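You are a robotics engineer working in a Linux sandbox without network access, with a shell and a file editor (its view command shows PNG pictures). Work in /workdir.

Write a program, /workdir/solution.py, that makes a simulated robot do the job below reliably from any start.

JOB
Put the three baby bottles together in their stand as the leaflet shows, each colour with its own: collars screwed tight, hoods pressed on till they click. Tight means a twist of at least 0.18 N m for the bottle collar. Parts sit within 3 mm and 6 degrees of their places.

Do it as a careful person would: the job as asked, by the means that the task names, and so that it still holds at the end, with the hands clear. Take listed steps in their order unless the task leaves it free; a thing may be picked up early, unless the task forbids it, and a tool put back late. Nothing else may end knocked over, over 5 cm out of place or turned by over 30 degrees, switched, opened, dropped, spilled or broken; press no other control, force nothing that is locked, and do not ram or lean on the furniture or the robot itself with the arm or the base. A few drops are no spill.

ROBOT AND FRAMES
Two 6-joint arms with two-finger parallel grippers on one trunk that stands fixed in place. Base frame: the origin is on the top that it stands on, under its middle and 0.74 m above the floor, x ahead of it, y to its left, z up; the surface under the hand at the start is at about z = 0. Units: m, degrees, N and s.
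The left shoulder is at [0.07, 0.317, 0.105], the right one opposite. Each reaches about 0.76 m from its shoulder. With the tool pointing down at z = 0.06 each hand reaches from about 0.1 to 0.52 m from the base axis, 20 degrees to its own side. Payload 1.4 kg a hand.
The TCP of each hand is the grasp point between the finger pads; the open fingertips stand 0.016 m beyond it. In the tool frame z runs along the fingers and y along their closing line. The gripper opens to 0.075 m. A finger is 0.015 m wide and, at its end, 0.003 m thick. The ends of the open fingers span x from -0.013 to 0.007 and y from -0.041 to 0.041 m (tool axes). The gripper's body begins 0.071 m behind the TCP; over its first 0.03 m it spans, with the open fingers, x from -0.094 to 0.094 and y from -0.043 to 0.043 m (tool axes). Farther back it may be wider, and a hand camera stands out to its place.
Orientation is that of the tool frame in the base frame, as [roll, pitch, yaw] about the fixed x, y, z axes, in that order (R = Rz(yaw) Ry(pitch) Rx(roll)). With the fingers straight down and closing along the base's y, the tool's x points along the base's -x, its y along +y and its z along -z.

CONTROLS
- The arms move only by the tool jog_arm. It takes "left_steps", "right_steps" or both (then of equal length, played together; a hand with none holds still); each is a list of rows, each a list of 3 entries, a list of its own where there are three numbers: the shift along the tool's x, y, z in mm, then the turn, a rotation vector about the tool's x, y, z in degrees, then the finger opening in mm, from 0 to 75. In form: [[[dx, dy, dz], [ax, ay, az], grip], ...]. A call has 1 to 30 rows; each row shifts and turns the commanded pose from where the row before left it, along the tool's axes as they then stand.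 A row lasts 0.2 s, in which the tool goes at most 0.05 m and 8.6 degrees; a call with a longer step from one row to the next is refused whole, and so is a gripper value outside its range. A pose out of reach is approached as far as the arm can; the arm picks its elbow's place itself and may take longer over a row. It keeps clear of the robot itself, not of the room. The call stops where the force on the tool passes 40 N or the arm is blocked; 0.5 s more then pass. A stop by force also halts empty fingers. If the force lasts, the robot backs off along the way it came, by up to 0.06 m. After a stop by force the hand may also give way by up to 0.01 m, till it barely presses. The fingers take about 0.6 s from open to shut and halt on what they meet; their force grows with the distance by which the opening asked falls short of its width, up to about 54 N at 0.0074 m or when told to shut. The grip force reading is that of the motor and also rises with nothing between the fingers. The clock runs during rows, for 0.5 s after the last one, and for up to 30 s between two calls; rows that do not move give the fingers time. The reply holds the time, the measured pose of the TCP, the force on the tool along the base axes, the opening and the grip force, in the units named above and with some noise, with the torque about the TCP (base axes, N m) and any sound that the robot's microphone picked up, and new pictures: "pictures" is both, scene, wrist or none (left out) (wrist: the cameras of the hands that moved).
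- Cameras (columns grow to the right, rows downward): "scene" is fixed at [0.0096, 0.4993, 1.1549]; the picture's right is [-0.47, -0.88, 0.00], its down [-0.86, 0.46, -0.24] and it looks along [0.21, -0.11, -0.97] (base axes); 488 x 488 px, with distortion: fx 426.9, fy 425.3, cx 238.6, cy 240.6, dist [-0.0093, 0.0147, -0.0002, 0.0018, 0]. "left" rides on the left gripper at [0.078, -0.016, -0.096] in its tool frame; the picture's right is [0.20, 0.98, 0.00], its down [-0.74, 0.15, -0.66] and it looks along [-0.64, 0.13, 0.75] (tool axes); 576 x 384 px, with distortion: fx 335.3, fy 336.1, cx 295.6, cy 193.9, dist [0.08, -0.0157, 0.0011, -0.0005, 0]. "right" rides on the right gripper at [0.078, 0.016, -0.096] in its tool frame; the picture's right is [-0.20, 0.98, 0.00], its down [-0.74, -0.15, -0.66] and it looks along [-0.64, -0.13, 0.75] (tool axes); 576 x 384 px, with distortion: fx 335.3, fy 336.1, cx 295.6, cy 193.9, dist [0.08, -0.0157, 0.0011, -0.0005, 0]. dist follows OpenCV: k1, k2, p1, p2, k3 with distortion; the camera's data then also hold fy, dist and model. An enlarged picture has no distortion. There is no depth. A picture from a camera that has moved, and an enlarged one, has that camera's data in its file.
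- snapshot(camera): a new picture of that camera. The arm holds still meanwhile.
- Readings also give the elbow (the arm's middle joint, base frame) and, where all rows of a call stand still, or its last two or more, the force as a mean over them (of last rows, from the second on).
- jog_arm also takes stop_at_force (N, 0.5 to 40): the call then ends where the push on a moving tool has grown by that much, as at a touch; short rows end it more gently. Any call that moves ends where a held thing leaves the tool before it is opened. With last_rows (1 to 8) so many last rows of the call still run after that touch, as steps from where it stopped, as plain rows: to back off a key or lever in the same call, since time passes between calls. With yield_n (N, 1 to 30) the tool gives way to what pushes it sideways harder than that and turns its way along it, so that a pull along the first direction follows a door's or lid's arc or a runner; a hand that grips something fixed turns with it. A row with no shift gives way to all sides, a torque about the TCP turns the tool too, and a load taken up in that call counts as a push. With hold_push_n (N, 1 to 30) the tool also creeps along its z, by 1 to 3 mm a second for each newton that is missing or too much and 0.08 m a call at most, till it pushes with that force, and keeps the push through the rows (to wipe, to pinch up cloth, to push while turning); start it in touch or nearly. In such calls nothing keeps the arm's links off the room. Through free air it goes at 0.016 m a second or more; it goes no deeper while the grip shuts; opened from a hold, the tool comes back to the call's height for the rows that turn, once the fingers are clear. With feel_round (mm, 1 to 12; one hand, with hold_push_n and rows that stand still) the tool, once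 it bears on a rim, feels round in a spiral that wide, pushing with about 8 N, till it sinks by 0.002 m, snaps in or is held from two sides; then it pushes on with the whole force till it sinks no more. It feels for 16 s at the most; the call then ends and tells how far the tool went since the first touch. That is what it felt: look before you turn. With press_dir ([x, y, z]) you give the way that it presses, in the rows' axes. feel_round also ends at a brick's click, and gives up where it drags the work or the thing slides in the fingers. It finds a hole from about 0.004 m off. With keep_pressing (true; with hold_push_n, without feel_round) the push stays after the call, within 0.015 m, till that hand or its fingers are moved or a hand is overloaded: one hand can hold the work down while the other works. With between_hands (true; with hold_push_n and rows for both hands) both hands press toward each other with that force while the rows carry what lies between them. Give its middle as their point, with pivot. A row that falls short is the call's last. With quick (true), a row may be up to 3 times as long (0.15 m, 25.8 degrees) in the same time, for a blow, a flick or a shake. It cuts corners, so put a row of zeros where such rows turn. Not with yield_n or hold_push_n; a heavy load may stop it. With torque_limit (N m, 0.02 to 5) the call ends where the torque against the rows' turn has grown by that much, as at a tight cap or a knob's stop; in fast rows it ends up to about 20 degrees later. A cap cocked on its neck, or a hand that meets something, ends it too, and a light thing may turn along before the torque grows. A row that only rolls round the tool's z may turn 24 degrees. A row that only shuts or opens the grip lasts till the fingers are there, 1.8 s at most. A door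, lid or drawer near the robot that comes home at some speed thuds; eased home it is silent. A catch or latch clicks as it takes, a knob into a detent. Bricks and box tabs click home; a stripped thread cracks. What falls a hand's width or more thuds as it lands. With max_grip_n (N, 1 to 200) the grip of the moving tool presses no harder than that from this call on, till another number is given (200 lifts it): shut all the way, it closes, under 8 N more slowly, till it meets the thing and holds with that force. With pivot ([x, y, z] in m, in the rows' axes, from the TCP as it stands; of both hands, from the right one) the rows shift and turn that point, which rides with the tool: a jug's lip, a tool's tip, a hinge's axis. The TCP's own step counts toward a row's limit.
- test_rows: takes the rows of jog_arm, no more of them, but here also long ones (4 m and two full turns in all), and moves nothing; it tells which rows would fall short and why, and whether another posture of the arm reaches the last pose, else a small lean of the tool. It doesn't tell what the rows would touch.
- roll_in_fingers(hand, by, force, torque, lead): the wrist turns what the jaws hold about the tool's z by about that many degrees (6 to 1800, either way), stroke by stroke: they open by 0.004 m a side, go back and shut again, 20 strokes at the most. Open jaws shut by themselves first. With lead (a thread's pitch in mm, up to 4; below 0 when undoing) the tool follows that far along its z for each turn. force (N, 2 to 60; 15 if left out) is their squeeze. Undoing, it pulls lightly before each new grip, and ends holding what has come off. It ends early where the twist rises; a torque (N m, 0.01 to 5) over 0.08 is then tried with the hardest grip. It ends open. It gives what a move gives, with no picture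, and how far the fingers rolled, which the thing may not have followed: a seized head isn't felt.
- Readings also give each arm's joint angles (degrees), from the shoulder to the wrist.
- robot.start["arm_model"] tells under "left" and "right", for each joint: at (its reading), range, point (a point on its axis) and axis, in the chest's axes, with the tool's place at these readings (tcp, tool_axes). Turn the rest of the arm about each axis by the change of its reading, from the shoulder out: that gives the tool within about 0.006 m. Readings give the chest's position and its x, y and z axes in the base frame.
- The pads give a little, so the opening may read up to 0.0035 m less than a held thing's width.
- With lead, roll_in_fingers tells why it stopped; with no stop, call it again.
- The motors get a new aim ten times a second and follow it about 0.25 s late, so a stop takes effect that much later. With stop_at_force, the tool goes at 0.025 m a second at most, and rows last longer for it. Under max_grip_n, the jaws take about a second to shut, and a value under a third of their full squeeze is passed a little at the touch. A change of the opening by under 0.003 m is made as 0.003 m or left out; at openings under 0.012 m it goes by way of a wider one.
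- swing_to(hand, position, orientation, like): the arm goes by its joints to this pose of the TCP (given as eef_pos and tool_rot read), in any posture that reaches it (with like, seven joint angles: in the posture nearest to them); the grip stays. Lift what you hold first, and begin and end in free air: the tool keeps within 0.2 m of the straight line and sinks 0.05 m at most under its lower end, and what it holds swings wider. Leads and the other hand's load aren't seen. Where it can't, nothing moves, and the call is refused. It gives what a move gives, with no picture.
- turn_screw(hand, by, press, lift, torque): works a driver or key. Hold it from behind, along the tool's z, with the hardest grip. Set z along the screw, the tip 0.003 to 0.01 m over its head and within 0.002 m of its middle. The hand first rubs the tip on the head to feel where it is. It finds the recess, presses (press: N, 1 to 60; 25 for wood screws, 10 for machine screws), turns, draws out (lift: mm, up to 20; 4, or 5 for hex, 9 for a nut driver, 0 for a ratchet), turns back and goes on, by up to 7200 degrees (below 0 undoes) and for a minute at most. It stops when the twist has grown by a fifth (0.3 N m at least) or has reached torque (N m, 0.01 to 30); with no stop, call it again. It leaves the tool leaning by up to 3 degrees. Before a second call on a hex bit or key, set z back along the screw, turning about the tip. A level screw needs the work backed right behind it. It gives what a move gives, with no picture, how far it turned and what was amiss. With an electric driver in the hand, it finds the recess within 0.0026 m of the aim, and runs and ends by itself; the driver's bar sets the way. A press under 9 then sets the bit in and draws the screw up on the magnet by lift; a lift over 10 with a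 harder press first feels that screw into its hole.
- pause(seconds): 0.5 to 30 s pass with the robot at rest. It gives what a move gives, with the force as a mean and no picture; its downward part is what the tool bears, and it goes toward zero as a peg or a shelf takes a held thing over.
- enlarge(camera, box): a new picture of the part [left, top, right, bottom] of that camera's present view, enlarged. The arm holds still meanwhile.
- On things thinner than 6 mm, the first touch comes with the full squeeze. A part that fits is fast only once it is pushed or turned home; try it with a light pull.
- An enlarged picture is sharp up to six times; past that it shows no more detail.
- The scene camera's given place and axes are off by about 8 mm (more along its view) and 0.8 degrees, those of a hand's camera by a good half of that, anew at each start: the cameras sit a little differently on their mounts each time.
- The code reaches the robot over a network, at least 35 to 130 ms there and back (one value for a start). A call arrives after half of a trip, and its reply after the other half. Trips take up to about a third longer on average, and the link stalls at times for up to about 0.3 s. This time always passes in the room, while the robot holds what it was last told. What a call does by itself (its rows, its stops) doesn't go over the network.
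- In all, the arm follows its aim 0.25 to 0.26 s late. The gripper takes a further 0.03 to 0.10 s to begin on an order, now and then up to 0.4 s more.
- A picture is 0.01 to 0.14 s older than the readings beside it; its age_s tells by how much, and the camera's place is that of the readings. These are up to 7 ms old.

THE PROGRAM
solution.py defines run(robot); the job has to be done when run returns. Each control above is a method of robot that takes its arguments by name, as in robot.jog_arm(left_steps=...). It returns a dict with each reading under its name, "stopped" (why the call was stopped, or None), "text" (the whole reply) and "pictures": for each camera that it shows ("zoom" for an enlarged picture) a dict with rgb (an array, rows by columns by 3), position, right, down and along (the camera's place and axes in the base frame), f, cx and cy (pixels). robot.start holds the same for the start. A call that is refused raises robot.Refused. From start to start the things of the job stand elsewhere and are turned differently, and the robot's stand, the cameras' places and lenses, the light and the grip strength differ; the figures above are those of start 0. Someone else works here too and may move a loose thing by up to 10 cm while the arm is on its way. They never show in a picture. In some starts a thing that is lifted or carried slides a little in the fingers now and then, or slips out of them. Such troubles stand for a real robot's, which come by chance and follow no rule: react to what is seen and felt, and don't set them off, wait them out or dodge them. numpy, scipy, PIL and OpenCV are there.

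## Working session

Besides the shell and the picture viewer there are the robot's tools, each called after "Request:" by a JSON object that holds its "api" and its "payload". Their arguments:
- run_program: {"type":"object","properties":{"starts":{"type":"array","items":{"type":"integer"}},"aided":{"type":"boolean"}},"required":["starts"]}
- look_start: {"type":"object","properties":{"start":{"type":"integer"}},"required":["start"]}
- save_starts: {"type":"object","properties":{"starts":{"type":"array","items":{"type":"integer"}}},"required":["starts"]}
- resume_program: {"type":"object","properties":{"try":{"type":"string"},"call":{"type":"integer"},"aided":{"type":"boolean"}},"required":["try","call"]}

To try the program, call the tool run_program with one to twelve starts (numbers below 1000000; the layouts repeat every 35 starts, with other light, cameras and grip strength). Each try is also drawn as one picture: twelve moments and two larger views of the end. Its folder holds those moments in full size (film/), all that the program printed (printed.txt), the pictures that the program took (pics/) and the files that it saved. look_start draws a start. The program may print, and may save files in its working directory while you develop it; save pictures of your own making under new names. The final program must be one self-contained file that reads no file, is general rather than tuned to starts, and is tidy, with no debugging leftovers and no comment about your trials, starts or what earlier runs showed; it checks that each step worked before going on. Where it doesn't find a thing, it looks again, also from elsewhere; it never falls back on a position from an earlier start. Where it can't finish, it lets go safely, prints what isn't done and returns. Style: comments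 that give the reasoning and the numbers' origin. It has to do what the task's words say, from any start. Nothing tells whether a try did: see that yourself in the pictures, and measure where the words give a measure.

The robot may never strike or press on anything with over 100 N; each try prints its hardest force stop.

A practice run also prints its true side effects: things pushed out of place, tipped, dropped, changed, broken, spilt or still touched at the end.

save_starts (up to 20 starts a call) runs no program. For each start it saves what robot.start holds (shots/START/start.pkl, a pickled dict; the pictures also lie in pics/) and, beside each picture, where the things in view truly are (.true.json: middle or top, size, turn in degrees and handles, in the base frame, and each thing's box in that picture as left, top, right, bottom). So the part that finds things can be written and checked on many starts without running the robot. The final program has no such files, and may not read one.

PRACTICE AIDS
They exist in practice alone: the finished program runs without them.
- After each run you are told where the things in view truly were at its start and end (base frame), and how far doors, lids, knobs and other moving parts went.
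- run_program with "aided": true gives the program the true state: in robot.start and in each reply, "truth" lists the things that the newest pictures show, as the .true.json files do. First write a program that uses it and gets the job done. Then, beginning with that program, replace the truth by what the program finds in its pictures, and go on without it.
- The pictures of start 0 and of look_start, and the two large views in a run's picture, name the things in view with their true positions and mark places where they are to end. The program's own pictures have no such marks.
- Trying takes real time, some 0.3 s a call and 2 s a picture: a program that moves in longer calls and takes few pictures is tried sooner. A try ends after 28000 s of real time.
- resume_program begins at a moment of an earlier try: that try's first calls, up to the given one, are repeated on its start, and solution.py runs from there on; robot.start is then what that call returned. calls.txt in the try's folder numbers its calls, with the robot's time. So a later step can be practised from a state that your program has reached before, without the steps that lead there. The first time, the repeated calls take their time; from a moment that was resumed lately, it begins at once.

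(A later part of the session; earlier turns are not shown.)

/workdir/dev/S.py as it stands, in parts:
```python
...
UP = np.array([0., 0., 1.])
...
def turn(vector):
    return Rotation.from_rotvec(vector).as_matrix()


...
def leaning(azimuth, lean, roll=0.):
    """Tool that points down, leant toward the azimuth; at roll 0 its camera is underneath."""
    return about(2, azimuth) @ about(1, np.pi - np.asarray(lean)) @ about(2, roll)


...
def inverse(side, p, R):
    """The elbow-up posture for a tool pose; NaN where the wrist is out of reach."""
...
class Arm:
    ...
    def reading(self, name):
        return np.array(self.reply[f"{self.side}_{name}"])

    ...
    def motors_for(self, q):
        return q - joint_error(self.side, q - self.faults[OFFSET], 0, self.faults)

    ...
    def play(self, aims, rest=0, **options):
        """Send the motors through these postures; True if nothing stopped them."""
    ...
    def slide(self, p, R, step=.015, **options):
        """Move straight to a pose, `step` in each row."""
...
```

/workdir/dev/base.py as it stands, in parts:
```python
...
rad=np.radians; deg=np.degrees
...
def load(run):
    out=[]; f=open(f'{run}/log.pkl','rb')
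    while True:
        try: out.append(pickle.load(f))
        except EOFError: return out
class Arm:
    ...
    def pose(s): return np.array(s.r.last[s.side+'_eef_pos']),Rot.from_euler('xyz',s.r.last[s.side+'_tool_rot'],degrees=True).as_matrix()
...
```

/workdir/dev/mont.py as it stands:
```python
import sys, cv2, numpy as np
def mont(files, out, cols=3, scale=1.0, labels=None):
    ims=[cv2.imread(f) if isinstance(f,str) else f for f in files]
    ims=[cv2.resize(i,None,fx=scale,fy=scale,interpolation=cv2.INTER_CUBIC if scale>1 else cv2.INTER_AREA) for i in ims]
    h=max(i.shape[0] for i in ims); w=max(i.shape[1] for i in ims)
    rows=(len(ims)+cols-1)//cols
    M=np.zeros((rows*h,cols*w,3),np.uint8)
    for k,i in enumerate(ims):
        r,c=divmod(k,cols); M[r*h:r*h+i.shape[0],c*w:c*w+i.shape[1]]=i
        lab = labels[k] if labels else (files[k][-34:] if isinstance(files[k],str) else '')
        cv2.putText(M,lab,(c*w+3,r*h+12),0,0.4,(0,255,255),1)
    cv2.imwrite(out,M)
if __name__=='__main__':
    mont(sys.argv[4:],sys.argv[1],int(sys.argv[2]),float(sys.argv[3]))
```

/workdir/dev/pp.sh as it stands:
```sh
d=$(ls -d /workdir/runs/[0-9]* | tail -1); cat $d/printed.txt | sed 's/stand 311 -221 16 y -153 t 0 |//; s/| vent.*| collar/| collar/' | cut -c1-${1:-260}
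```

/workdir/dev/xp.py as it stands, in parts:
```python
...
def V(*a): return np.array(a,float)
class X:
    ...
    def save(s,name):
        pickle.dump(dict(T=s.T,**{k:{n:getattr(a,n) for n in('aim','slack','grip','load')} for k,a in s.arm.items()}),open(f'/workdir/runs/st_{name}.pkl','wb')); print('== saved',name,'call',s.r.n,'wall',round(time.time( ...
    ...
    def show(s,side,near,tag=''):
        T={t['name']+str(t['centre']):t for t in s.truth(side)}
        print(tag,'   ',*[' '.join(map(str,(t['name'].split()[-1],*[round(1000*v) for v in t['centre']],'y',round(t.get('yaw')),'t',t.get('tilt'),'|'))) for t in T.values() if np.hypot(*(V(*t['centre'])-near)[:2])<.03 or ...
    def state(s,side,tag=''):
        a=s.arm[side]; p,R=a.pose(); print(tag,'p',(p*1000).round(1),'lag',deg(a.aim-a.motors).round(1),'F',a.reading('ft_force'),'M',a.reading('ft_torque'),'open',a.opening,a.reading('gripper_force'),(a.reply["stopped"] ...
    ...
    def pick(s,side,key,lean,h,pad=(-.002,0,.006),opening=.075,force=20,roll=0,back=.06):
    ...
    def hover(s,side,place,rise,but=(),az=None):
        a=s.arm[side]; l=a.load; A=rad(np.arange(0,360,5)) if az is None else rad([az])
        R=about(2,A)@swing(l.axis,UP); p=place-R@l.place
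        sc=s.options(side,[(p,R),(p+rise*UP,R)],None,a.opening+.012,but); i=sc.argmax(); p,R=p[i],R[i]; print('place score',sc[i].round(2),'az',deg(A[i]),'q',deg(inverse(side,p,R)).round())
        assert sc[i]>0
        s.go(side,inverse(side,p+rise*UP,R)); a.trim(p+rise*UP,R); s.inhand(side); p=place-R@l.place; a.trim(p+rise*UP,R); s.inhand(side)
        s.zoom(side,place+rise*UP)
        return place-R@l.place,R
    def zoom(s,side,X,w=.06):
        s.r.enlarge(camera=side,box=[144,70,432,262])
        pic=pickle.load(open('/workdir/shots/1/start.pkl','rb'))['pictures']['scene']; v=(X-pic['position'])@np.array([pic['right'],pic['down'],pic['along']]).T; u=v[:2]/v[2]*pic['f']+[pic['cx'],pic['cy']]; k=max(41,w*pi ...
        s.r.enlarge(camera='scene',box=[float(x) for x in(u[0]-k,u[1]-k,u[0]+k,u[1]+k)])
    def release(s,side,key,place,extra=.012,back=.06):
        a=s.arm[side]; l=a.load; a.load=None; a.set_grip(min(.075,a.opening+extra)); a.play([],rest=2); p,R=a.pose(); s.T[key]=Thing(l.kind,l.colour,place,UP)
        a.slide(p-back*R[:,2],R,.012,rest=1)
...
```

```bash
sh /workdir/dev/pp.sh | head -22
```

```text
regrip p [ 389.2 -185.4  130.2] lag [ 0.   0.3 -0.3  0.8 -0.2 -0.8] F [1.5 0.3 0.7] M [-0.05 -0.01  0.  ] open 0.051 30.5  []
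      bottle 390 -180 64 y 38 t 0 | collar 390 -180 123 y 100 t 0 |
twist 27 p [ 387.2 -184.6  128.2] lag [ 0.1  0.4 -1.   1.3  0.4  0.4] F [ 0.3 -0.6  8.7] M [-0.13  0.    0.08] open 0.051 31.0  []
      bottle 390 -180 64 y 37 t 0 | collar 390 -181 123 y 57 t 0 |
twist -16 p [ 386.4 -182.9  127.5] lag [-0.1  0.6 -1.4  1.8 -0.2  0.7] F [-2.3 -1.5  9.4] M [-0.19  0.12  0.08] open 0.051 30.6  []
      bottle 390 -181 64 y 36 t 1 | collar 390 -182 123 y 14 t 1 |
twist -59 p [ 386.2 -181.4  127.7] lag [-0.2  0.8 -1.6  1.8 -1.   1.1] F [-1.2 -1.  12.4] M [-0.18  0.15  0.08] open 0.051 30.7  []
      bottle 389 -182 64 y 35 t 2 | collar 388 -183 123 y -29 t 2 |
== saved p0 call 16 wall 29 robot 251.7
regrip p [ 389.4 -185.1  129.4] lag [ 0.  -0.1 -0.2  0.6  0.6 -0.2] F [-3.   0.3 -0.5] M [ 0.03 -0.03  0.03] open 0.051 30.5  []
      bottle 389 -181 65 y 35 t 1 | collar 390 -181 124 y -28 t 1 |
twist 27 p [ 387.7 -184.4  126.7] lag [ 0.1  0.3 -0.6  1.   0.7  0.7] F [ 0.5 -0.1  9.9] M [-0.15  0.02  0.05] open 0.051 30.7  []
      bottle 390 -181 64 y 33 t 1 | collar 390 -181 122 y -72 t 1 | bottle 390 -180 64 y 33 t 1 |
twist -16 p [ 387.4 -182.4  125.8] lag [-0.1  0.4 -1.1  1.9 -0.2  1. ] F [-3.3 -1.8 11.3] M [-0.23  0.1   0.08] open 0.051 30.7  []
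      bottle 390 -181 64 y 31 t 1 | collar 390 -181 122 y -114 t 1 | teat 391 -182 147 y -50 t 1 |
twist -59 p [ 387.8 -181.4  126. ] lag [ 0.   0.3 -0.9  1.5 -0.8  1.3] F [-1.5 -1.8 10.4] M [-0.2   0.09  0.07] open 0.051 29.8  []
      bottle 390 -181 64 y 29 t 1 | collar 389 -182 122 y -157 t 1 |
== saved p1 call 33 wall 62 robot 268.8
regrip p [ 389.2 -185.1  126.5] lag [-0.2  0.2 -0.6  0.8 -0.  -1. ] F [1.4 0.8 0.8] M [-0.01  0.01 -0.02] open 0.0507 30.4  []
      bottle 390 -180 64 y 29 t 0 | collar 390 -180 121 y -158 t 0 |
twist 27 p [ 387.6 -183.4  123. ] lag [-0.   1.2 -2.4  2.9  0.6  0.2] F [-3.6 -2.2 18.2] M [-0.02  0.09  0.09] open 0.0507 29.7  []
      bottle 390 -180 64 y 28 t 0 | collar 391 -179 121 y 159 t 0 |
```

```bash
cd /workdir; tail -1 runs/014_start1/calls.txt; cat > /workdir/solution.py <<'E'
import sys; sys.path.insert(0,'/workdir/dev')
from xp import *
def run(robot):
    x=X(robot,'p3'); L,A=x.arm['left'],x.arm['right']
    c=V(.390,-.1805,0)
    x.release('right','cp',c+.1065*UP,back=.07); x.show('right',c); x.zoom('right',c+.13*UP)
    x.save('q')
    x.pick('right','hp',25,.028,pad=(-.002,0,.005),opening=.075,force=20,back=.06)
    x.save('r')
    seat=c+.126*UP
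    p,R=x.hover('right',seat,.046,but=('rp','bp','v2','t0','cp'))
    x.save('s')
    for z in(.02,.011,.006,.002):
        ok=A.slide(p+z*UP,R,.004 if z<.015 else .012,rest=1,**(dict(stop_at_force=5) if z<.015 else {})); x.state('right',f'down {z}'); x.show('right',c)
        if z in(.011,): x.zoom('right',c+.14*UP)
        if not ok: break
    x.zoom('right',c+.14*UP)
    x.save('t')
    for f in(6,10,15,20,28):
        A.play([],rest=8,hold_push_n=f,press_dir=(R.T@-UP).tolist()); x.state('right',f'press {f}'); x.show('right',c)
    x.zoom('right',c+.14*UP)
    x.save('u')
E
```

```text
360 298.1 s enlarge
```

Request:
{"api": "resume_program", "payload": {"try": "014_start1", "call": 358, "aided": true}}

```text
start 1: the program ran to its end; ended at 345 s after 63 calls; force stops 0; side effects: feeder collar pink is still touched; feeder hood pink is still touched; picture: runs/015_start1/film.png
truly, at the start (base frame, m): bottle stand middle [0.311, -0.221, 0.016], turned -153.0 degrees; bottle teat middle [0.202, 0.136, 0.023], turned 79.0 degrees; baby bottle middle [0.455, 0.182, 0.063], turned 14.0 degrees; bottle vent middle [0.325, -0.038, 0.017], turned -119.0 degrees; bottle teat middle [0.392, 0.021, 0.027], turned 151.0 degrees; baby bottle middle [0.206, 0.277, 0.026], turned 4.0 degrees; bottle vent middle [0.465, 0.014, 0.02], turned -56.0 degrees; bottle teat middle [0.53, -0.002, 0.027], turned -52.0 degrees; bottle collar middle [0.48, -0.435, 0.022], turned -71.0 degrees; teat hood middle [0.375, -0.646, 0.032], turned 25.0 degrees; bottle collar middle [0.276, -0.575, 0.022], turned 8.0 degrees; teat hood middle [0.449, -0.54, 0.032], turned 101.0 degrees; bottle collar middle [0.4, -0.426, 0.021], turned -10.0 degrees; teat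 hood middle [0.185, -0.662, 0.028], turned 166.0 degrees; drying board middle [0.375, 0.085, 0.022], turned -90.0 degrees; yellow towel middle [0.284, 0.496, 0.015], its own corners [[0.179, 0.369, 0.001], [0.37, 0.378, 0.002], [0.381, 0.619, 0.001], [0.188, 0.613, 0.001]], 33% lying open
truly, at the end (base frame, m): bottle stand middle [0.311, -0.221, 0.016], turned -153.0 degrees; baby bottle middle [0.394, -0.179, 0.066], turned 18.0 degrees; bottle teat middle [0.202, 0.136, 0.023], turned 79.0 degrees; baby bottle middle [0.455, 0.182, 0.063], turned 14.0 degrees; bottle vent middle [0.396, -0.177, 0.092], turned -151.0 degrees; baby bottle middle [0.206, 0.277, 0.026], turned 4.0 degrees; bottle vent middle [0.465, 0.014, 0.02], turned -56.0 degrees; bottle teat middle [0.53, -0.002, 0.027], turned -52.0 degrees; bottle collar middle [0.4, -0.176, 0.122], turned 3.0 degrees; teat hood middle [0.403, -0.175, 0.151], turned 100.0 degrees; bottle collar middle [0.276, -0.575, 0.022], turned 8.0 degrees; teat hood middle [0.449, -0.54, 0.032], turned 101.0 degrees; bottle collar middle [0.4, -0.426, 0.021], turned -10.0 degrees; teat hood middle [0.185, -0.662, 0.028], turned 166.0 degrees; drip dish middle [0.095, 0.465, 0.023], turned -90.0 degrees; yellow towel middle [0.284, 0.496, 0.015], its own corners [[0.179, 0.369, 0.001], [0.37, 0.378, 0.002], [0.381, 0.619, 0.001], [0.188, 0.613, 0.001]], 33% lying open
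-154 t 0 | teat 390 -180 146 y -66 t 0 | collar 390 -181 120 y -1 t 0 | hood 388 -180 169 y 97 t 1 |
down 0.011 p [ 385.1 -182.6  168.7] lag [ 0.  -0.4  0.3 -0.9  0.8  1.4] F [1.8 1.2 0.6] M [-0.03  0.01 -0.08] open 0.051 18.4  []
     stand 311 -221 16 y -153 t 0 | bottle 390 -181 64 y 15 t 0 | vent 389 -181 90 y -154 t 0 | teat 390 -180 146 y -66 t 0 | collar 390 -181 120 y -1 t 0 | hood 387 -180 159 y 97 t 1 |
down 0.006 p [ 387.3 -181.8  166.1] lag [ 0.1 -0.2  0.3 -0.3  0.9  1.5] F [2.6 1.1 4.1] M [-0.09 -0.06 -0.04] open 0.051 18.4  []
     stand 311 -221 16 y -153 t 0 | bottle 391 -180 65 y 14 t 2 | vent 391 -180 91 y -155 t 2 | collar 393 -180 121 y -1 t 2 | hood 390 -179 157 y 97 t 1 |
down 0.002 p [ 390.9 -181.6  164.6] lag [0.1 0.  0.4 0.5 0.6 1.7] F [0.9 0.3 6.1] M [-0.07 -0.08 -0.02] open 0.051 18.0  []
     stand 311 -221 16 y -153 t 0 | bottle 393 -180 65 y 15 t 4 | vent 394 -180 92 y -154 t 4 | collar 397 -180 121 y -1 t 4 | hood 394 -179 156 y 97 t 2 |
== saved t call 46 wall 46 robot 333.0
press 6 p [ 387.7 -181.5  160. ] lag [ 0.1  0.3 -0.8  0.9  1.   1.8] F [-3.8 -1.3  3.6] M [0.01 0.03 0.01] open 0.051 18.2  []
     stand 311 -221 16 y -153 t 0 | bottle 390 -180 64 y 15 t 1 | vent 389 -180 91 y -154 t 1 | collar 390 -179 120 y 0 t 1 | hood 390 -179 151 y 98 t 1 |
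press 10 p [ 390.  -180.1  158.4] lag [ 0.2  0.6 -1.7  2.4  1.3  1.9] F [-0.8 -0.3 12.8] M [0.   0.1  0.02] open 0.051 18.6  ['heard: snap']
     stand 311 -221 16 y -153 t 0 | bottle 391 -179 65 y 16 t 2 | vent 391 -179 91 y -153 t 2 | collar 392 -178 121 y 1 t 2 | hood 393 -177 151 y 98 t 2 |
press 15 p [ 391.6 -179.6  157.9] lag [ 0.1  0.8 -2.3  3.4  1.2  1.8] F [-2.8 -0.1 14.1] M [ 0.02  0.09 -0.02] open 0.0507 18.0  []
     stand 311 -221 16 y -153 t 0 | bottle 391 -179 65 y 16 t 3 | vent 392 -178 91 y -153 t 3 | collar 393 -178 121 y 1 t 3 | hood 394 -177 151 y 98 t 3 |
press 20 p [ 400.  -176.9  154.7] lag [-0.   1.2 -4.1  7.4  1.   1.8] F [-3.2  0.  17. ] M [-0.03 -0.03 -0.07] open 0.0507 18.4  []
     stand 311 -221 16 y -153 t 0 | bottle 394 -179 66 y 17 t 6 | vent 396 -177 92 y -152 t 6 | collar 399 -176 122 y 2 t 6 | hood 402 -175 152 y 99 t 6 |
press 28 p [ 405.2 -175.2  130. ] lag [-0.1  0.9 -9.8 14.4  0.8  1.3] F [-1.1 -0.4 14. ] M [-0.09  0.03 -0.02] open 0.051 18.6  []
     stand 311 -221 16 y -153 t 0 | bottle 394 -179 66 y 18 t 7 | vent 396 -177 93 y -151 t 7 | collar 400 -176 122 y 3 t 7 | hood 403 -174 151 y 100 t 7 |
== saved u call 63 wall 85 robot 345.1
```

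```bash
sh /workdir/dev/pp.sh 400| head -26; cd /workdir; python3 dev/mont.py v/a.png 4 .8 $(ls runs/015_start1/pics/*zoom.png | tail -10)
```

```text
      bottle 390 -181 64 y 15 t 0 | collar 390 -181 120 y -1 t 0 |
== saved q call 7 wall 7 robot 301.9
pick hp score 1.03 q [-48.  31.  85.  39.   1.   2.]
at grip p [ 375.2 -645.6   42.3] lag [-1.5 -2.9  3.8 -1.3  0.5  0.4] F [ 1.9 -1.7 -0.1] M [ 0.   -0.04 -0.01] open 0.0748 0.1  []
gripped p [ 374.2 -646.5   42. ] lag [-1.4 -2.9  3.7 -1.3  0.3  0.4] F [-1.4  1.8  0. ] M [0.02 0.   0.  ] open 0.051 17.9  []
lifted p [ 389.4 -646.7   80.2] lag [-1.5 -2.2  3.  -0.3  0.1  0. ] F [-2.2  3.1 -1.5] M [-0.01 -0.03  0.01] open 0.051 18.3  []
in hand: truth-model [-2.2 -2.8  1.3] tilt 1 model tilt 0.3
== saved r call 20 wall 19 robot 318.0
place score 1.02 az 20.0 q [20.  3. 95. 56. -0. -0.]
in hand: truth-model [ 0.8  5.  -0.3] tilt 1 model tilt 0.2
in hand: truth-model [-0.3 -0.3 -0.7] tilt 1 model tilt 0.2
== saved s call 30 wall 31 robot 327.0
down 0.02 p [ 385.5 -182.4  178.3] lag [ 0.2 -0.4  0.4 -0.9  0.9  1.4] F [2.1 0.5 1.5] M [-0.02  0.03 -0.05] open 0.051 18.9  []
      bottle 390 -181 64 y 15 t 0 | collar 390 -181 120 y -1 t 0 | hood 388 -180 169 y 97 t 1 |
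down 0.011 p [ 385.1 -182.6  168.7] lag [ 0.  -0.4  0.3 -0.9  0.8  1.4] F [1.8 1.2 0.6] M [-0.03  0.01 -0.08] open 0.051 18.4  []
      bottle 390 -181 64 y 15 t 0 | collar 390 -181 120 y -1 t 0 | hood 387 -180 159 y 97 t 1 |
down 0.006 p [ 387.3 -181.8  166.1] lag [ 0.1 -0.2  0.3 -0.3  0.9  1.5] F [2.6 1.1 4.1] M [-0.09 -0.06 -0.04] open 0.051 18.4  []
      bottle 391 -180 65 y 14 t 2 | collar 393 -180 121 y -1 t 2 | hood 390 -179 157 y 97 t 1 |
down 0.002 p [ 390.9 -181.6  164.6] lag [0.1 0.  0.4 0.5 0.6 1.7] F [0.9 0.3 6.1] M [-0.07 -0.08 -0.02] open 0.051 18.0  []
      bottle 393 -180 65 y 15 t 4 | collar 397 -180 121 y -1 t 4 | hood 394 -179 156 y 97 t 2 |
== saved t call 46 wall 46 robot 333.0
press 6 p [ 387.7 -181.5  160. ] lag [ 0.1  0.3 -0.8  0.9  1.   1.8] F [-3.8 -1.3  3.6] M [0.01 0.03 0.01] open 0.051 18.2  []
      bottle 390 -180 64 y 15 t 1 | collar 390 -179 120 y 0 t 1 | hood 390 -179 151 y 98 t 1 |
press 10 p [ 390.  -180.1  158.4] lag [ 0.2  0.6 -1.7  2.4  1.3  1.9] F [-0.8 -0.3 12.8] M [0.   0.1  0.02] open 0.051 18.6  ['heard: snap']
      bottle 391 -179 65 y 16 t 2 | collar 392 -178 121 y 1 t 2 | hood 393 -177 151 y 98 t 2 |
press 15 p [ 391.6 -179.6  157.9] lag [ 0.1  0.8 -2.3  3.4  1.2  1.8] F [-2.8 -0.1 14.1] M [ 0.02  0.09 -0.02] open 0.0507 18.0  []
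```

View /workdir/v/a.png

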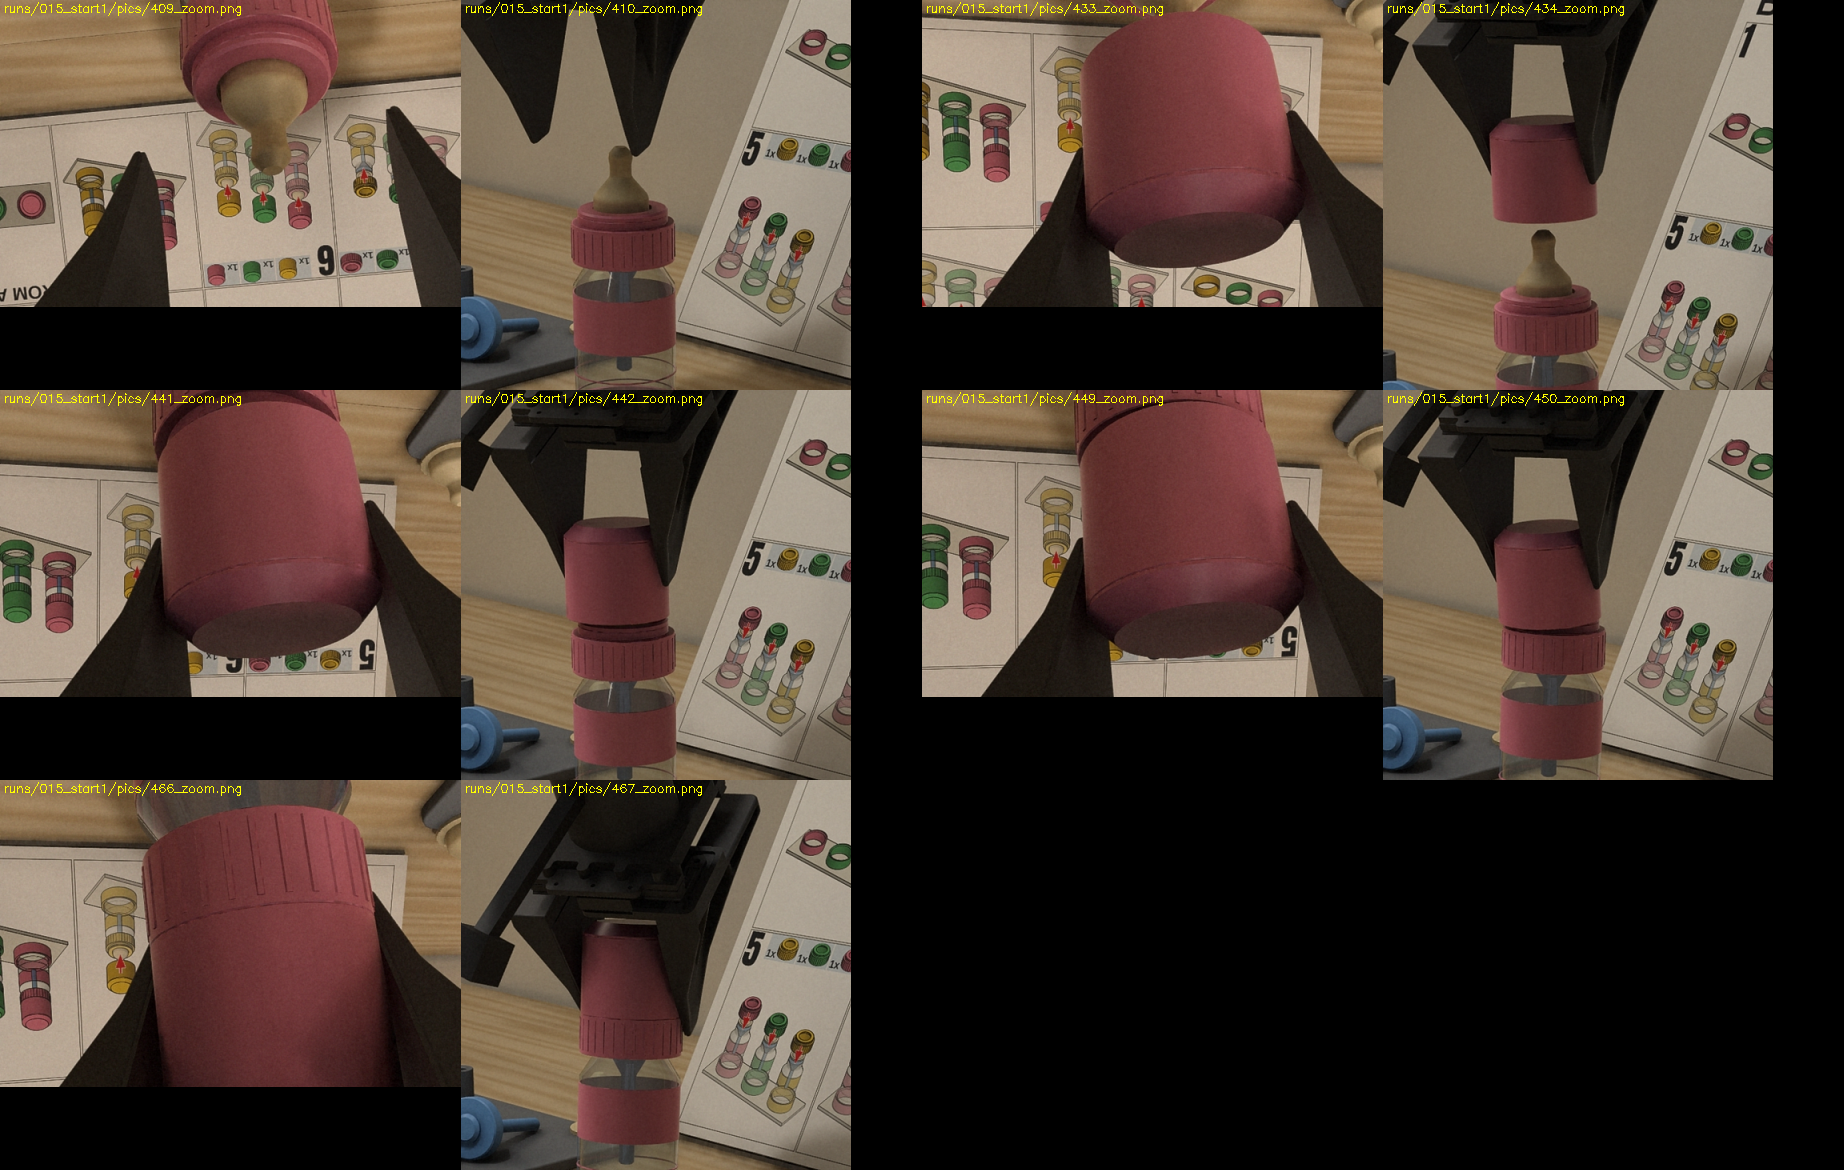

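```bash
cd /workdir; grep -h -o '"stopped[^"]*' /dev/null; python3 - <<'E'
import sys; sys.path.insert(0,'/workdir/dev')
from base import load
for r in('014','011'):
  for n,name,k,d in load(f'/workdir/runs/{r}_start1'):
    if d.get('stopped'): print(d['stopped']); print([x for x in d if not x.startswith(('left','right_j','chest'))])
for n,name,k,d in load(f'/workdir/runs/015_start1'):
    if 'snap\n' in d['text'] or 'heard' in d['text']: print({a:b for a,b in d.items() if not a.startswith(('left','chest','text'))})
E
cat > /workdir/solution.py <<'E'
import sys; sys.path.insert(0,'/workdir/dev')
from xp import *
def run(robot):
    x=X(robot); L,A=x.arm['left'],x.arm['right']; t0=time.time(); out=[]
    A.grip=0
    for P,az,lean in((V(.41,-.31,0),0,25),(V(.44,-.31,0),-30,15),(V(.47,-.32,0),10,40)):
        R=leaning(rad(az),rad(lean)); p=P-.016*R[:,2]+.002*UP
        A.slide(p+.03*UP,R,.03,rest=3); 
        def rec(d,w=(0,0,0)):
            A.play([A.motors_for(inverse('right',p+V(*d)/1000,turn(rad(w))@R))],rest=4); out.append((A.aim,A.motors,A.reading('mean force'),A.reading('ft_torque'),A.pose()[0]))
        for z in(20,14,10,6,2,-2,-6,-10,-14): rec((0,0,z))
        for d in((3,0),(-3,0),(-6,0),(0,0),(0,4),(0,-4),(0,0)): rec((*d,-12))
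        for z in(-6,0,6,12,20): rec((0,0,z))
    pickle.dump(out,open('out.pkl','wb'))
    print('wall',t0,time.time(),time.time()-t0)
E
```

```text
stopped in row 7 (right hand): the torque grew by the amount asked; the commanded pose is now the measured one
['stopped', 'text', 'time_s', 'right_eef_pos', 'right_tool_rot', 'right_ft_force', 'right_ft_torque', 'right_opening', 'right_gripper_force', 'right_elbow', "right joints allow a turn about the tool's z of", 'stopped in row 7 (right hand)', 'truth', 'pictures']
stopped in row 2 (right hand): the force on the tool changed by as much as was asked; the commanded pose now lies on the row's line, as far along as the tool got
['stopped', 'text', 'time_s', 'right_eef_pos', 'right_tool_rot', 'right_ft_force', 'right_ft_torque', 'right_opening', 'right_gripper_force', 'right_elbow', "right joints allow a turn about the tool's z of", 'stopped in row 2 (right hand)', 'truth', 'pictures']
{'stopped': None, 'time_s': 337.9, 'right_eef_pos': [0.3906, -0.1794, 0.1572], 'right_tool_rot': [177.9, 26.6, -159.6], 'right_ft_force': [-0.8, -0.3, 12.8], 'right_mean force': [-1.77, -0.54, 10.59], 'right_ft_torque': [0.0, 0.1, 0.02], 'right_opening': 0.051, 'right_gripper_force': 18.6, 'right_joint angles': [18.9, 2.7, 0.0, 95.8, 54.8, 87.3, -1.3], 'right_elbow': [0.0912, -0.2891, 0.369], "right joints allow a turn about the tool's z of": [120.0, -120.0], 'heard': 'snap', 'truth': [{'name': 'bottle stand', 'centre': [0.311, -0.221, 0.016], 'size': [0.27, 0.09, 0.031], 'yaw': -153.0, 'tilt': 0, 'foot_top_z': [0.0, 0.031]}, {'name': 'baby bottle', 'centre': [0.391, -0.179, 0.065], 'size': [0.052, 0.052, 0.11], 'yaw': 16.0, 'tilt': 2, 'foot_top_z': [0.008, 0.121]}, {'name': 'bottle teat', 'centre': [0.202, 0.136, 0.023], 'size': [0.037, 0.037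, 0.037], 'yaw': 79.0, 'tilt': 18, 'foot_top_z': [-0.001, 0.048]}, {'name': 'baby bottle', 'centre': [0.455, 0.182, 0.063], 'size': [0.052, 0.052, 0.11], 'yaw': 14.0, 'tilt': 0, 'foot_top_z': [0.008, 0.118]}, {'name': 'bottle vent', 'centre': [0.391, -0.179, 0.091], 'size': [0.037, 0.037, 0.083], 'yaw': -153.0, 'tilt': 2, 'foot_top_z': [0.049, 0.133]}, {'name': 'baby bottle', 'centre': [0.206, 0.277, 0.026], 'size': [0.052, 0.052, 0.11], 'yaw': 4.0, 'tilt': 90, 'foot_top_z': [-0.011, 0.063]}, {'name': 'bottle vent', 'centre': [0.465, 0.014, 0.02], 'size': [0.037, 0.037, 0.083], 'yaw': -56.0, 'tilt': 78, 'foot_top_z': [-0.014, 0.055]}, {'name': 'bottle teat', 'centre': [0.53, -0.002, 0.027], 'size': [0.037, 0.037, 0.037], 'yaw': -52.0, 'tilt': 0, 'foot_top_z': [0.008, 0.045]}, {'name': 'bottle collar', 'centre': [0.392, -0.178, 0.121], 'size': [0.052, 0.052, 0.027], 'yaw': 1.0, 'tilt': 2, 'foot_top_z': [0.106, 0.136]}, {'name': 'teat hood', 'centre': [0.393, -0.177, 0.151], 'size': [0.052, 0.052, 0.047], 'yaw': 98.0, 'tilt': 2, 'foot_top_z': [0.126, 0.176]}, {'name': 'bottle collar', 'centre': [0.276, -0.575, 0.022], 'size': [0.052, 0.052, 0.027], 'yaw': 8.0, 'tilt': 0, 'foot_top_z': [0.008, 0.035]}, {'name': 'teat hood', 'centre': [0.449, -0.54, 0.032], 'size': [0.052, 0.052, 0.047], 'yaw': 101.0, 'tilt': 0, 'foot_top_z': [0.008, 0.055]}, {'name': 'bottle collar', 'centre': [0.4, -0.426, 0.021], 'size': [0.052, 0.052, 0.027], 'yaw': -10.0, 'tilt': 18, 'foot_top_z': [-0.002, 0.044]}, {'name': 'teat hood', 'centre': [0.185, -0.662, 0.028], 'size': [0.052, 0.052, 0.047], 'yaw': 166.0, 'tilt': 10, 'foot_top_z': [-0.001, 0.057]}, {'name': 'drip dish', 'centre': [0.095, 0.465, 0.023], 'size': [0.062, 0.062, 0.03], 'yaw': -90.0, 'tilt': 0, 'foot_top_z': [0.008, 0.038]}, {'name':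 'yellow towel', 'centre': [0.284, 0.496, 0.015], 'corners': [[0.179, 0.369, 0.001], [0.37, 0.378, 0.002], [0.381, 0.619, 0.001], [0.188, 0.613, 0.001]], 'top_z': 0.044, 'own_corners': [[0.179, 0.369, 0.001], [0.37, 0.378, 0.002], [0.381, 0.619, 0.001], [0.188, 0.613, 0.001]], 'lies_open': 0.33}], 'pictures': {}}
```

Request:
{"api": "run_program", "payload": {"starts": [1,36,71,106], "aided": true}}

```text
start 1: the program crashed; ended at 92 s after 58 calls; force stops 4, the hardest at 47 N; side effects: none; picture: runs/016_start1/film.png
truly, at the start (base frame, m): bottle stand middle [0.311, -0.221, 0.016], turned -153.0 degrees; bottle teat middle [0.202, 0.136, 0.023], turned 79.0 degrees; baby bottle middle [0.455, 0.182, 0.063], turned 14.0 degrees; bottle vent middle [0.325, -0.038, 0.017], turned -119.0 degrees; bottle teat middle [0.392, 0.021, 0.027], turned 151.0 degrees; baby bottle middle [0.206, 0.277, 0.026], turned 4.0 degrees; bottle vent middle [0.465, 0.014, 0.02], turned -56.0 degrees; bottle teat middle [0.53, -0.002, 0.027], turned -52.0 degrees; bottle collar middle [0.48, -0.435, 0.022], turned -71.0 degrees; teat hood middle [0.375, -0.646, 0.032], turned 25.0 degrees; bottle collar middle [0.276, -0.575, 0.022], turned 8.0 degrees; teat hood middle [0.449, -0.54, 0.032], turned 101.0 degrees; bottle collar middle [0.4, -0.426, 0.021], turned -10.0 degrees; teat hood middle [0.185, -0.662, 0.028], turned 166.0 degrees; drying board middle [0.375, 0.085, 0.022], turned -90.0 degrees; yellow towel middle [0.284, 0.496, 0.015], its own corners [[0.179, 0.369, 0.001], [0.37, 0.378, 0.002], [0.381, 0.619, 0.001], [0.188, 0.613, 0.001]], 33% lying open
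truly, at the end (base frame, m): bottle stand middle [0.311, -0.221, 0.016], turned -153.0 degrees; bottle teat middle [0.202, 0.136, 0.023], turned 79.0 degrees; baby bottle middle [0.455, 0.182, 0.063], turned 14.0 degrees; bottle vent middle [0.325, -0.038, 0.017], turned -119.0 degrees; bottle teat middle [0.392, 0.021, 0.027], turned 151.0 degrees; baby bottle middle [0.206, 0.277, 0.026], turned 4.0 degrees; bottle vent middle [0.465, 0.014, 0.02], turned -56.0 degrees; bottle teat middle [0.53, -0.002, 0.027], turned -52.0 degrees; bottle collar middle [0.48, -0.435, 0.022], turned -71.0 degrees; teat hood middle [0.375, -0.646, 0.032], turned 25.0 degrees; bottle collar middle [0.276, -0.575, 0.022], turned 8.0 degrees; teat hood middle [0.449, -0.54, 0.032], turned 101.0 degrees; bottle collar middle [0.4, -0.426, 0.021], turned -10.0 degrees; teat hood middle [0.185, -0.662, 0.028], turned 166.0 degrees; leaflet middle [0.665, -0.23, 0.133], turned -90.0 degrees; drying board middle [0.375, 0.085, 0.022], turned -90.0 degrees
Traceback (most recent call last):
  File "solution.py", line 12, in run
    for d in((3,0),(-3,0),(-6,0),(0,0),(0,4),(0,-4),(0,0)): rec((*d,-12))
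                                                            ~~~^^^^^^^^^^
  File "solution.py", line 10, in rec
    A.play([A.motors_for(inverse('right',p+V(*d)/1000,turn(rad(w))@R))],rest=4); out.append((A.aim,A.motors,A.reading('mean force'),A.reading('ft_torque'),A.pose()[0]))
                                                                                                            ~~~~~~~~~^^^^^^^^^^^^^^
  File "/workdir/dev/S.py", line 331, in reading
    return np.array(self.reply[f"{self.side}_{name}"])
                    ~~~~~~~~~~^^^^^^^^^^^^^^^^^^^^^^^
KeyError: 'right_mean force'

start 36: the program ran to its end; ended at 105 s after 66 calls; force stops 0; side effects: none; picture: runs/016_start36/film.png
truly, at the start (base frame, m): bottle stand middle [0.311, -0.221, 0.016], turned -153.0 degrees; baby bottle middle [0.315, 0.039, 0.063], turned -84.0 degrees; bottle vent middle [0.245, -0.053, 0.017], turned 168.0 degrees; bottle teat middle [0.202, 0.136, 0.023], turned 79.0 degrees; baby bottle middle [0.455, 0.182, 0.063], turned 14.0 degrees; bottle vent middle [0.325, -0.038, 0.017], turned -119.0 degrees; bottle teat middle [0.392, 0.021, 0.027], turned 151.0 degrees; baby bottle middle [0.206, 0.277, 0.026], turned 4.0 degrees; bottle vent middle [0.465, 0.014, 0.02], turned -56.0 degrees; bottle teat middle [0.53, -0.002, 0.027], turned -52.0 degrees; bottle collar middle [0.48, -0.435, 0.022], turned -71.0 degrees; teat hood middle [0.449, -0.54, 0.032], turned 101.0 degrees; bottle collar middle [0.4, -0.426, 0.021], turned -10.0 degrees; teat hood middle [0.185, -0.662, 0.028], turned 166.0 degrees; drying board middle [0.375, 0.085, 0.022], turned -90.0 degrees; yellow towel middle [0.284, 0.496, 0.015], its own corners [[0.179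, 0.369, 0.001], [0.37, 0.378, 0.002], [0.381, 0.619, 0.001], [0.188, 0.613, 0.001]], 33% lying open
truly, at the end (base frame, m): bottle stand middle [0.311, -0.221, 0.016], turned -153.0 degrees; baby bottle middle [0.315, 0.039, 0.063], turned -84.0 degrees; bottle vent middle [0.245, -0.053, 0.017], turned 168.0 degrees; bottle teat middle [0.202, 0.136, 0.023], turned 79.0 degrees; baby bottle middle [0.455, 0.182, 0.063], turned 14.0 degrees; bottle vent middle [0.325, -0.038, 0.017], turned -119.0 degrees; bottle teat middle [0.392, 0.021, 0.027], turned 151.0 degrees; baby bottle middle [0.206, 0.277, 0.026], turned 4.0 degrees; bottle vent middle [0.465, 0.014, 0.02], turned -56.0 degrees; bottle teat middle [0.53, -0.002, 0.027], turned -52.0 degrees; bottle collar middle [0.48, -0.435, 0.022], turned -71.0 degrees; teat hood middle [0.449, -0.54, 0.032], turned 101.0 degrees; bottle collar middle [0.4, -0.426, 0.021], turned -10.0 degrees; teat hood middle [0.185, -0.662, 0.028], turned 166.0 degrees; leaflet middle [0.665, -0.23, 0.133], turned -90.0 degrees; drying board middle [0.375, 0.085, 0.022], turned -90.0 degrees
wall 1798679922.7738342 1798679992.9415402 70.16770720481873

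start 71: the program crashed; ended at 91 s after 58 calls; force stops 4, the hardest at 47 N; side effects: none; picture: runs/016_start71/film.png
truly, at the start (base frame, m): bottle stand middle [0.311, -0.221, 0.016], turned -153.0 degrees; baby bottle middle [0.315, 0.039, 0.063], turned -84.0 degrees; bottle vent middle [0.245, -0.053, 0.017], turned 168.0 degrees; bottle teat middle [0.202, 0.136, 0.023], turned 79.0 degrees; baby bottle middle [0.455, 0.182, 0.063], turned 14.0 degrees; bottle vent middle [0.325, -0.038, 0.017], turned -119.0 degrees; bottle teat middle [0.392, 0.021, 0.027], turned 151.0 degrees; baby bottle middle [0.206, 0.277, 0.026], turned 4.0 degrees; bottle vent middle [0.465, 0.014, 0.02], turned -56.0 degrees; bottle teat middle [0.53, -0.002, 0.027], turned -52.0 degrees; bottle collar middle [0.48, -0.435, 0.022], turned -71.0 degrees; teat hood middle [0.375, -0.646, 0.032], turned 25.0 degrees; teat hood middle [0.449, -0.54, 0.032], turned 101.0 degrees; bottle collar middle [0.4, -0.426, 0.021], turned -10.0 degrees; teat hood middle [0.185, -0.662, 0.028], turned 166.0 degrees; drying board middle [0.375, 0.085, 0.022], turned -90.0 degrees
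truly, at the end (base frame, m): bottle stand middle [0.311, -0.221, 0.016], turned -153.0 degrees; baby bottle middle [0.315, 0.039, 0.063], turned -84.0 degrees; bottle vent middle [0.245, -0.053, 0.017], turned 168.0 degrees; bottle teat middle [0.202, 0.136, 0.023], turned 79.0 degrees; baby bottle middle [0.455, 0.182, 0.063], turned 14.0 degrees; bottle vent middle [0.325, -0.038, 0.017], turned -119.0 degrees; bottle teat middle [0.392, 0.021, 0.027], turned 151.0 degrees; baby bottle middle [0.206, 0.277, 0.026], turned 4.0 degrees; bottle vent middle [0.465, 0.014, 0.02], turned -56.0 degrees; bottle teat middle [0.53, -0.002, 0.027], turned -52.0 degrees; bottle collar middle [0.48, -0.435, 0.022], turned -71.0 degrees; teat hood middle [0.375, -0.646, 0.032], turned 25.0 degrees; teat hood middle [0.449, -0.54, 0.032], turned 101.0 degrees; bottle collar middle [0.4, -0.426, 0.021], turned -10.0 degrees; teat hood middle [0.185, -0.662, 0.028], turned 166.0 degrees; leaflet middle [0.665, -0.23, 0.133], turned -90.0 degrees
Traceback (most recent call last):
  File "solution.py", line 12, in run
    for d in((3,0),(-3,0),(-6,0),(0,0),(0,4),(0,-4),(0,0)): rec((*d,-12))
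                                                            ~~~^^^^^^^^^^
  File "solution.py", line 10, in rec
    A.play([A.motors_for(inverse('right',p+V(*d)/1000,turn(rad(w))@R))],rest=4); out.append((A.aim,A.motors,A.reading('mean force'),A.reading('ft_torque'),A.pose()[0]))
                                                                                                            ~~~~~~~~~^^^^^^^^^^^^^^
  File "/workdir/dev/S.py", line 331, in reading
    return np.array(self.reply[f"{self.side}_{name}"])
                    ~~~~~~~~~~^^^^^^^^^^^^^^^^^^^^^^^
KeyError: 'right_mean force'

start 106: the program ran to its end; ended at 107 s after 66 calls; force stops 3, the hardest at 52 N; side effects: none; picture: runs/016_start106/film.png
truly, at the start (base frame, m): bottle stand middle [0.311, -0.221, 0.016], turned -153.0 degrees; baby bottle middle [0.315, 0.039, 0.063], turned -84.0 degrees; bottle vent middle [0.245, -0.053, 0.017], turned 168.0 degrees; bottle teat middle [0.202, 0.136, 0.023], turned 79.0 degrees; baby bottle middle [0.455, 0.182, 0.063], turned 14.0 degrees; bottle vent middle [0.325, -0.038, 0.017], turned -119.0 degrees; bottle teat middle [0.392, 0.021, 0.027], turned 151.0 degrees; baby bottle middle [0.206, 0.277, 0.026], turned 4.0 degrees; bottle vent middle [0.465, 0.014, 0.02], turned -56.0 degrees; bottle teat middle [0.53, -0.002, 0.027], turned -52.0 degrees; bottle collar middle [0.48, -0.435, 0.022], turned -71.0 degrees; teat hood middle [0.375, -0.646, 0.032], turned 25.0 degrees; bottle collar middle [0.276, -0.575, 0.022], turned 8.0 degrees; teat hood middle [0.449, -0.54, 0.032], turned 101.0 degrees; bottle collar middle [0.4, -0.426, 0.021], turned -10.0 degrees; teat hood middle [0.185, -0.662, 0.028],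 turned 166.0 degrees
truly, at the end (base frame, m): bottle stand middle [0.311, -0.221, 0.016], turned -153.0 degrees; baby bottle middle [0.315, 0.039, 0.063], turned -84.0 degrees; bottle vent middle [0.245, -0.053, 0.017], turned 168.0 degrees; bottle teat middle [0.202, 0.136, 0.023], turned 79.0 degrees; baby bottle middle [0.455, 0.182, 0.063], turned 14.0 degrees; bottle vent middle [0.325, -0.038, 0.017], turned -119.0 degrees; bottle teat middle [0.392, 0.021, 0.027], turned 151.0 degrees; baby bottle middle [0.206, 0.277, 0.026], turned 4.0 degrees; bottle vent middle [0.465, 0.014, 0.02], turned -56.0 degrees; bottle teat middle [0.53, -0.002, 0.027], turned -52.0 degrees; bottle collar middle [0.48, -0.435, 0.022], turned -71.0 degrees; teat hood middle [0.375, -0.646, 0.032], turned 25.0 degrees; bottle collar middle [0.276, -0.575, 0.022], turned 8.0 degrees; teat hood middle [0.449, -0.54, 0.032], turned 101.0 degrees; bottle collar middle [0.4, -0.426, 0.021], turned -10.0 degrees; teat hood middle [0.185, -0.662, 0.028], turned 166.0 degrees
wall 1798679922.9990945 1798679991.8663294 68.86723566055298
```

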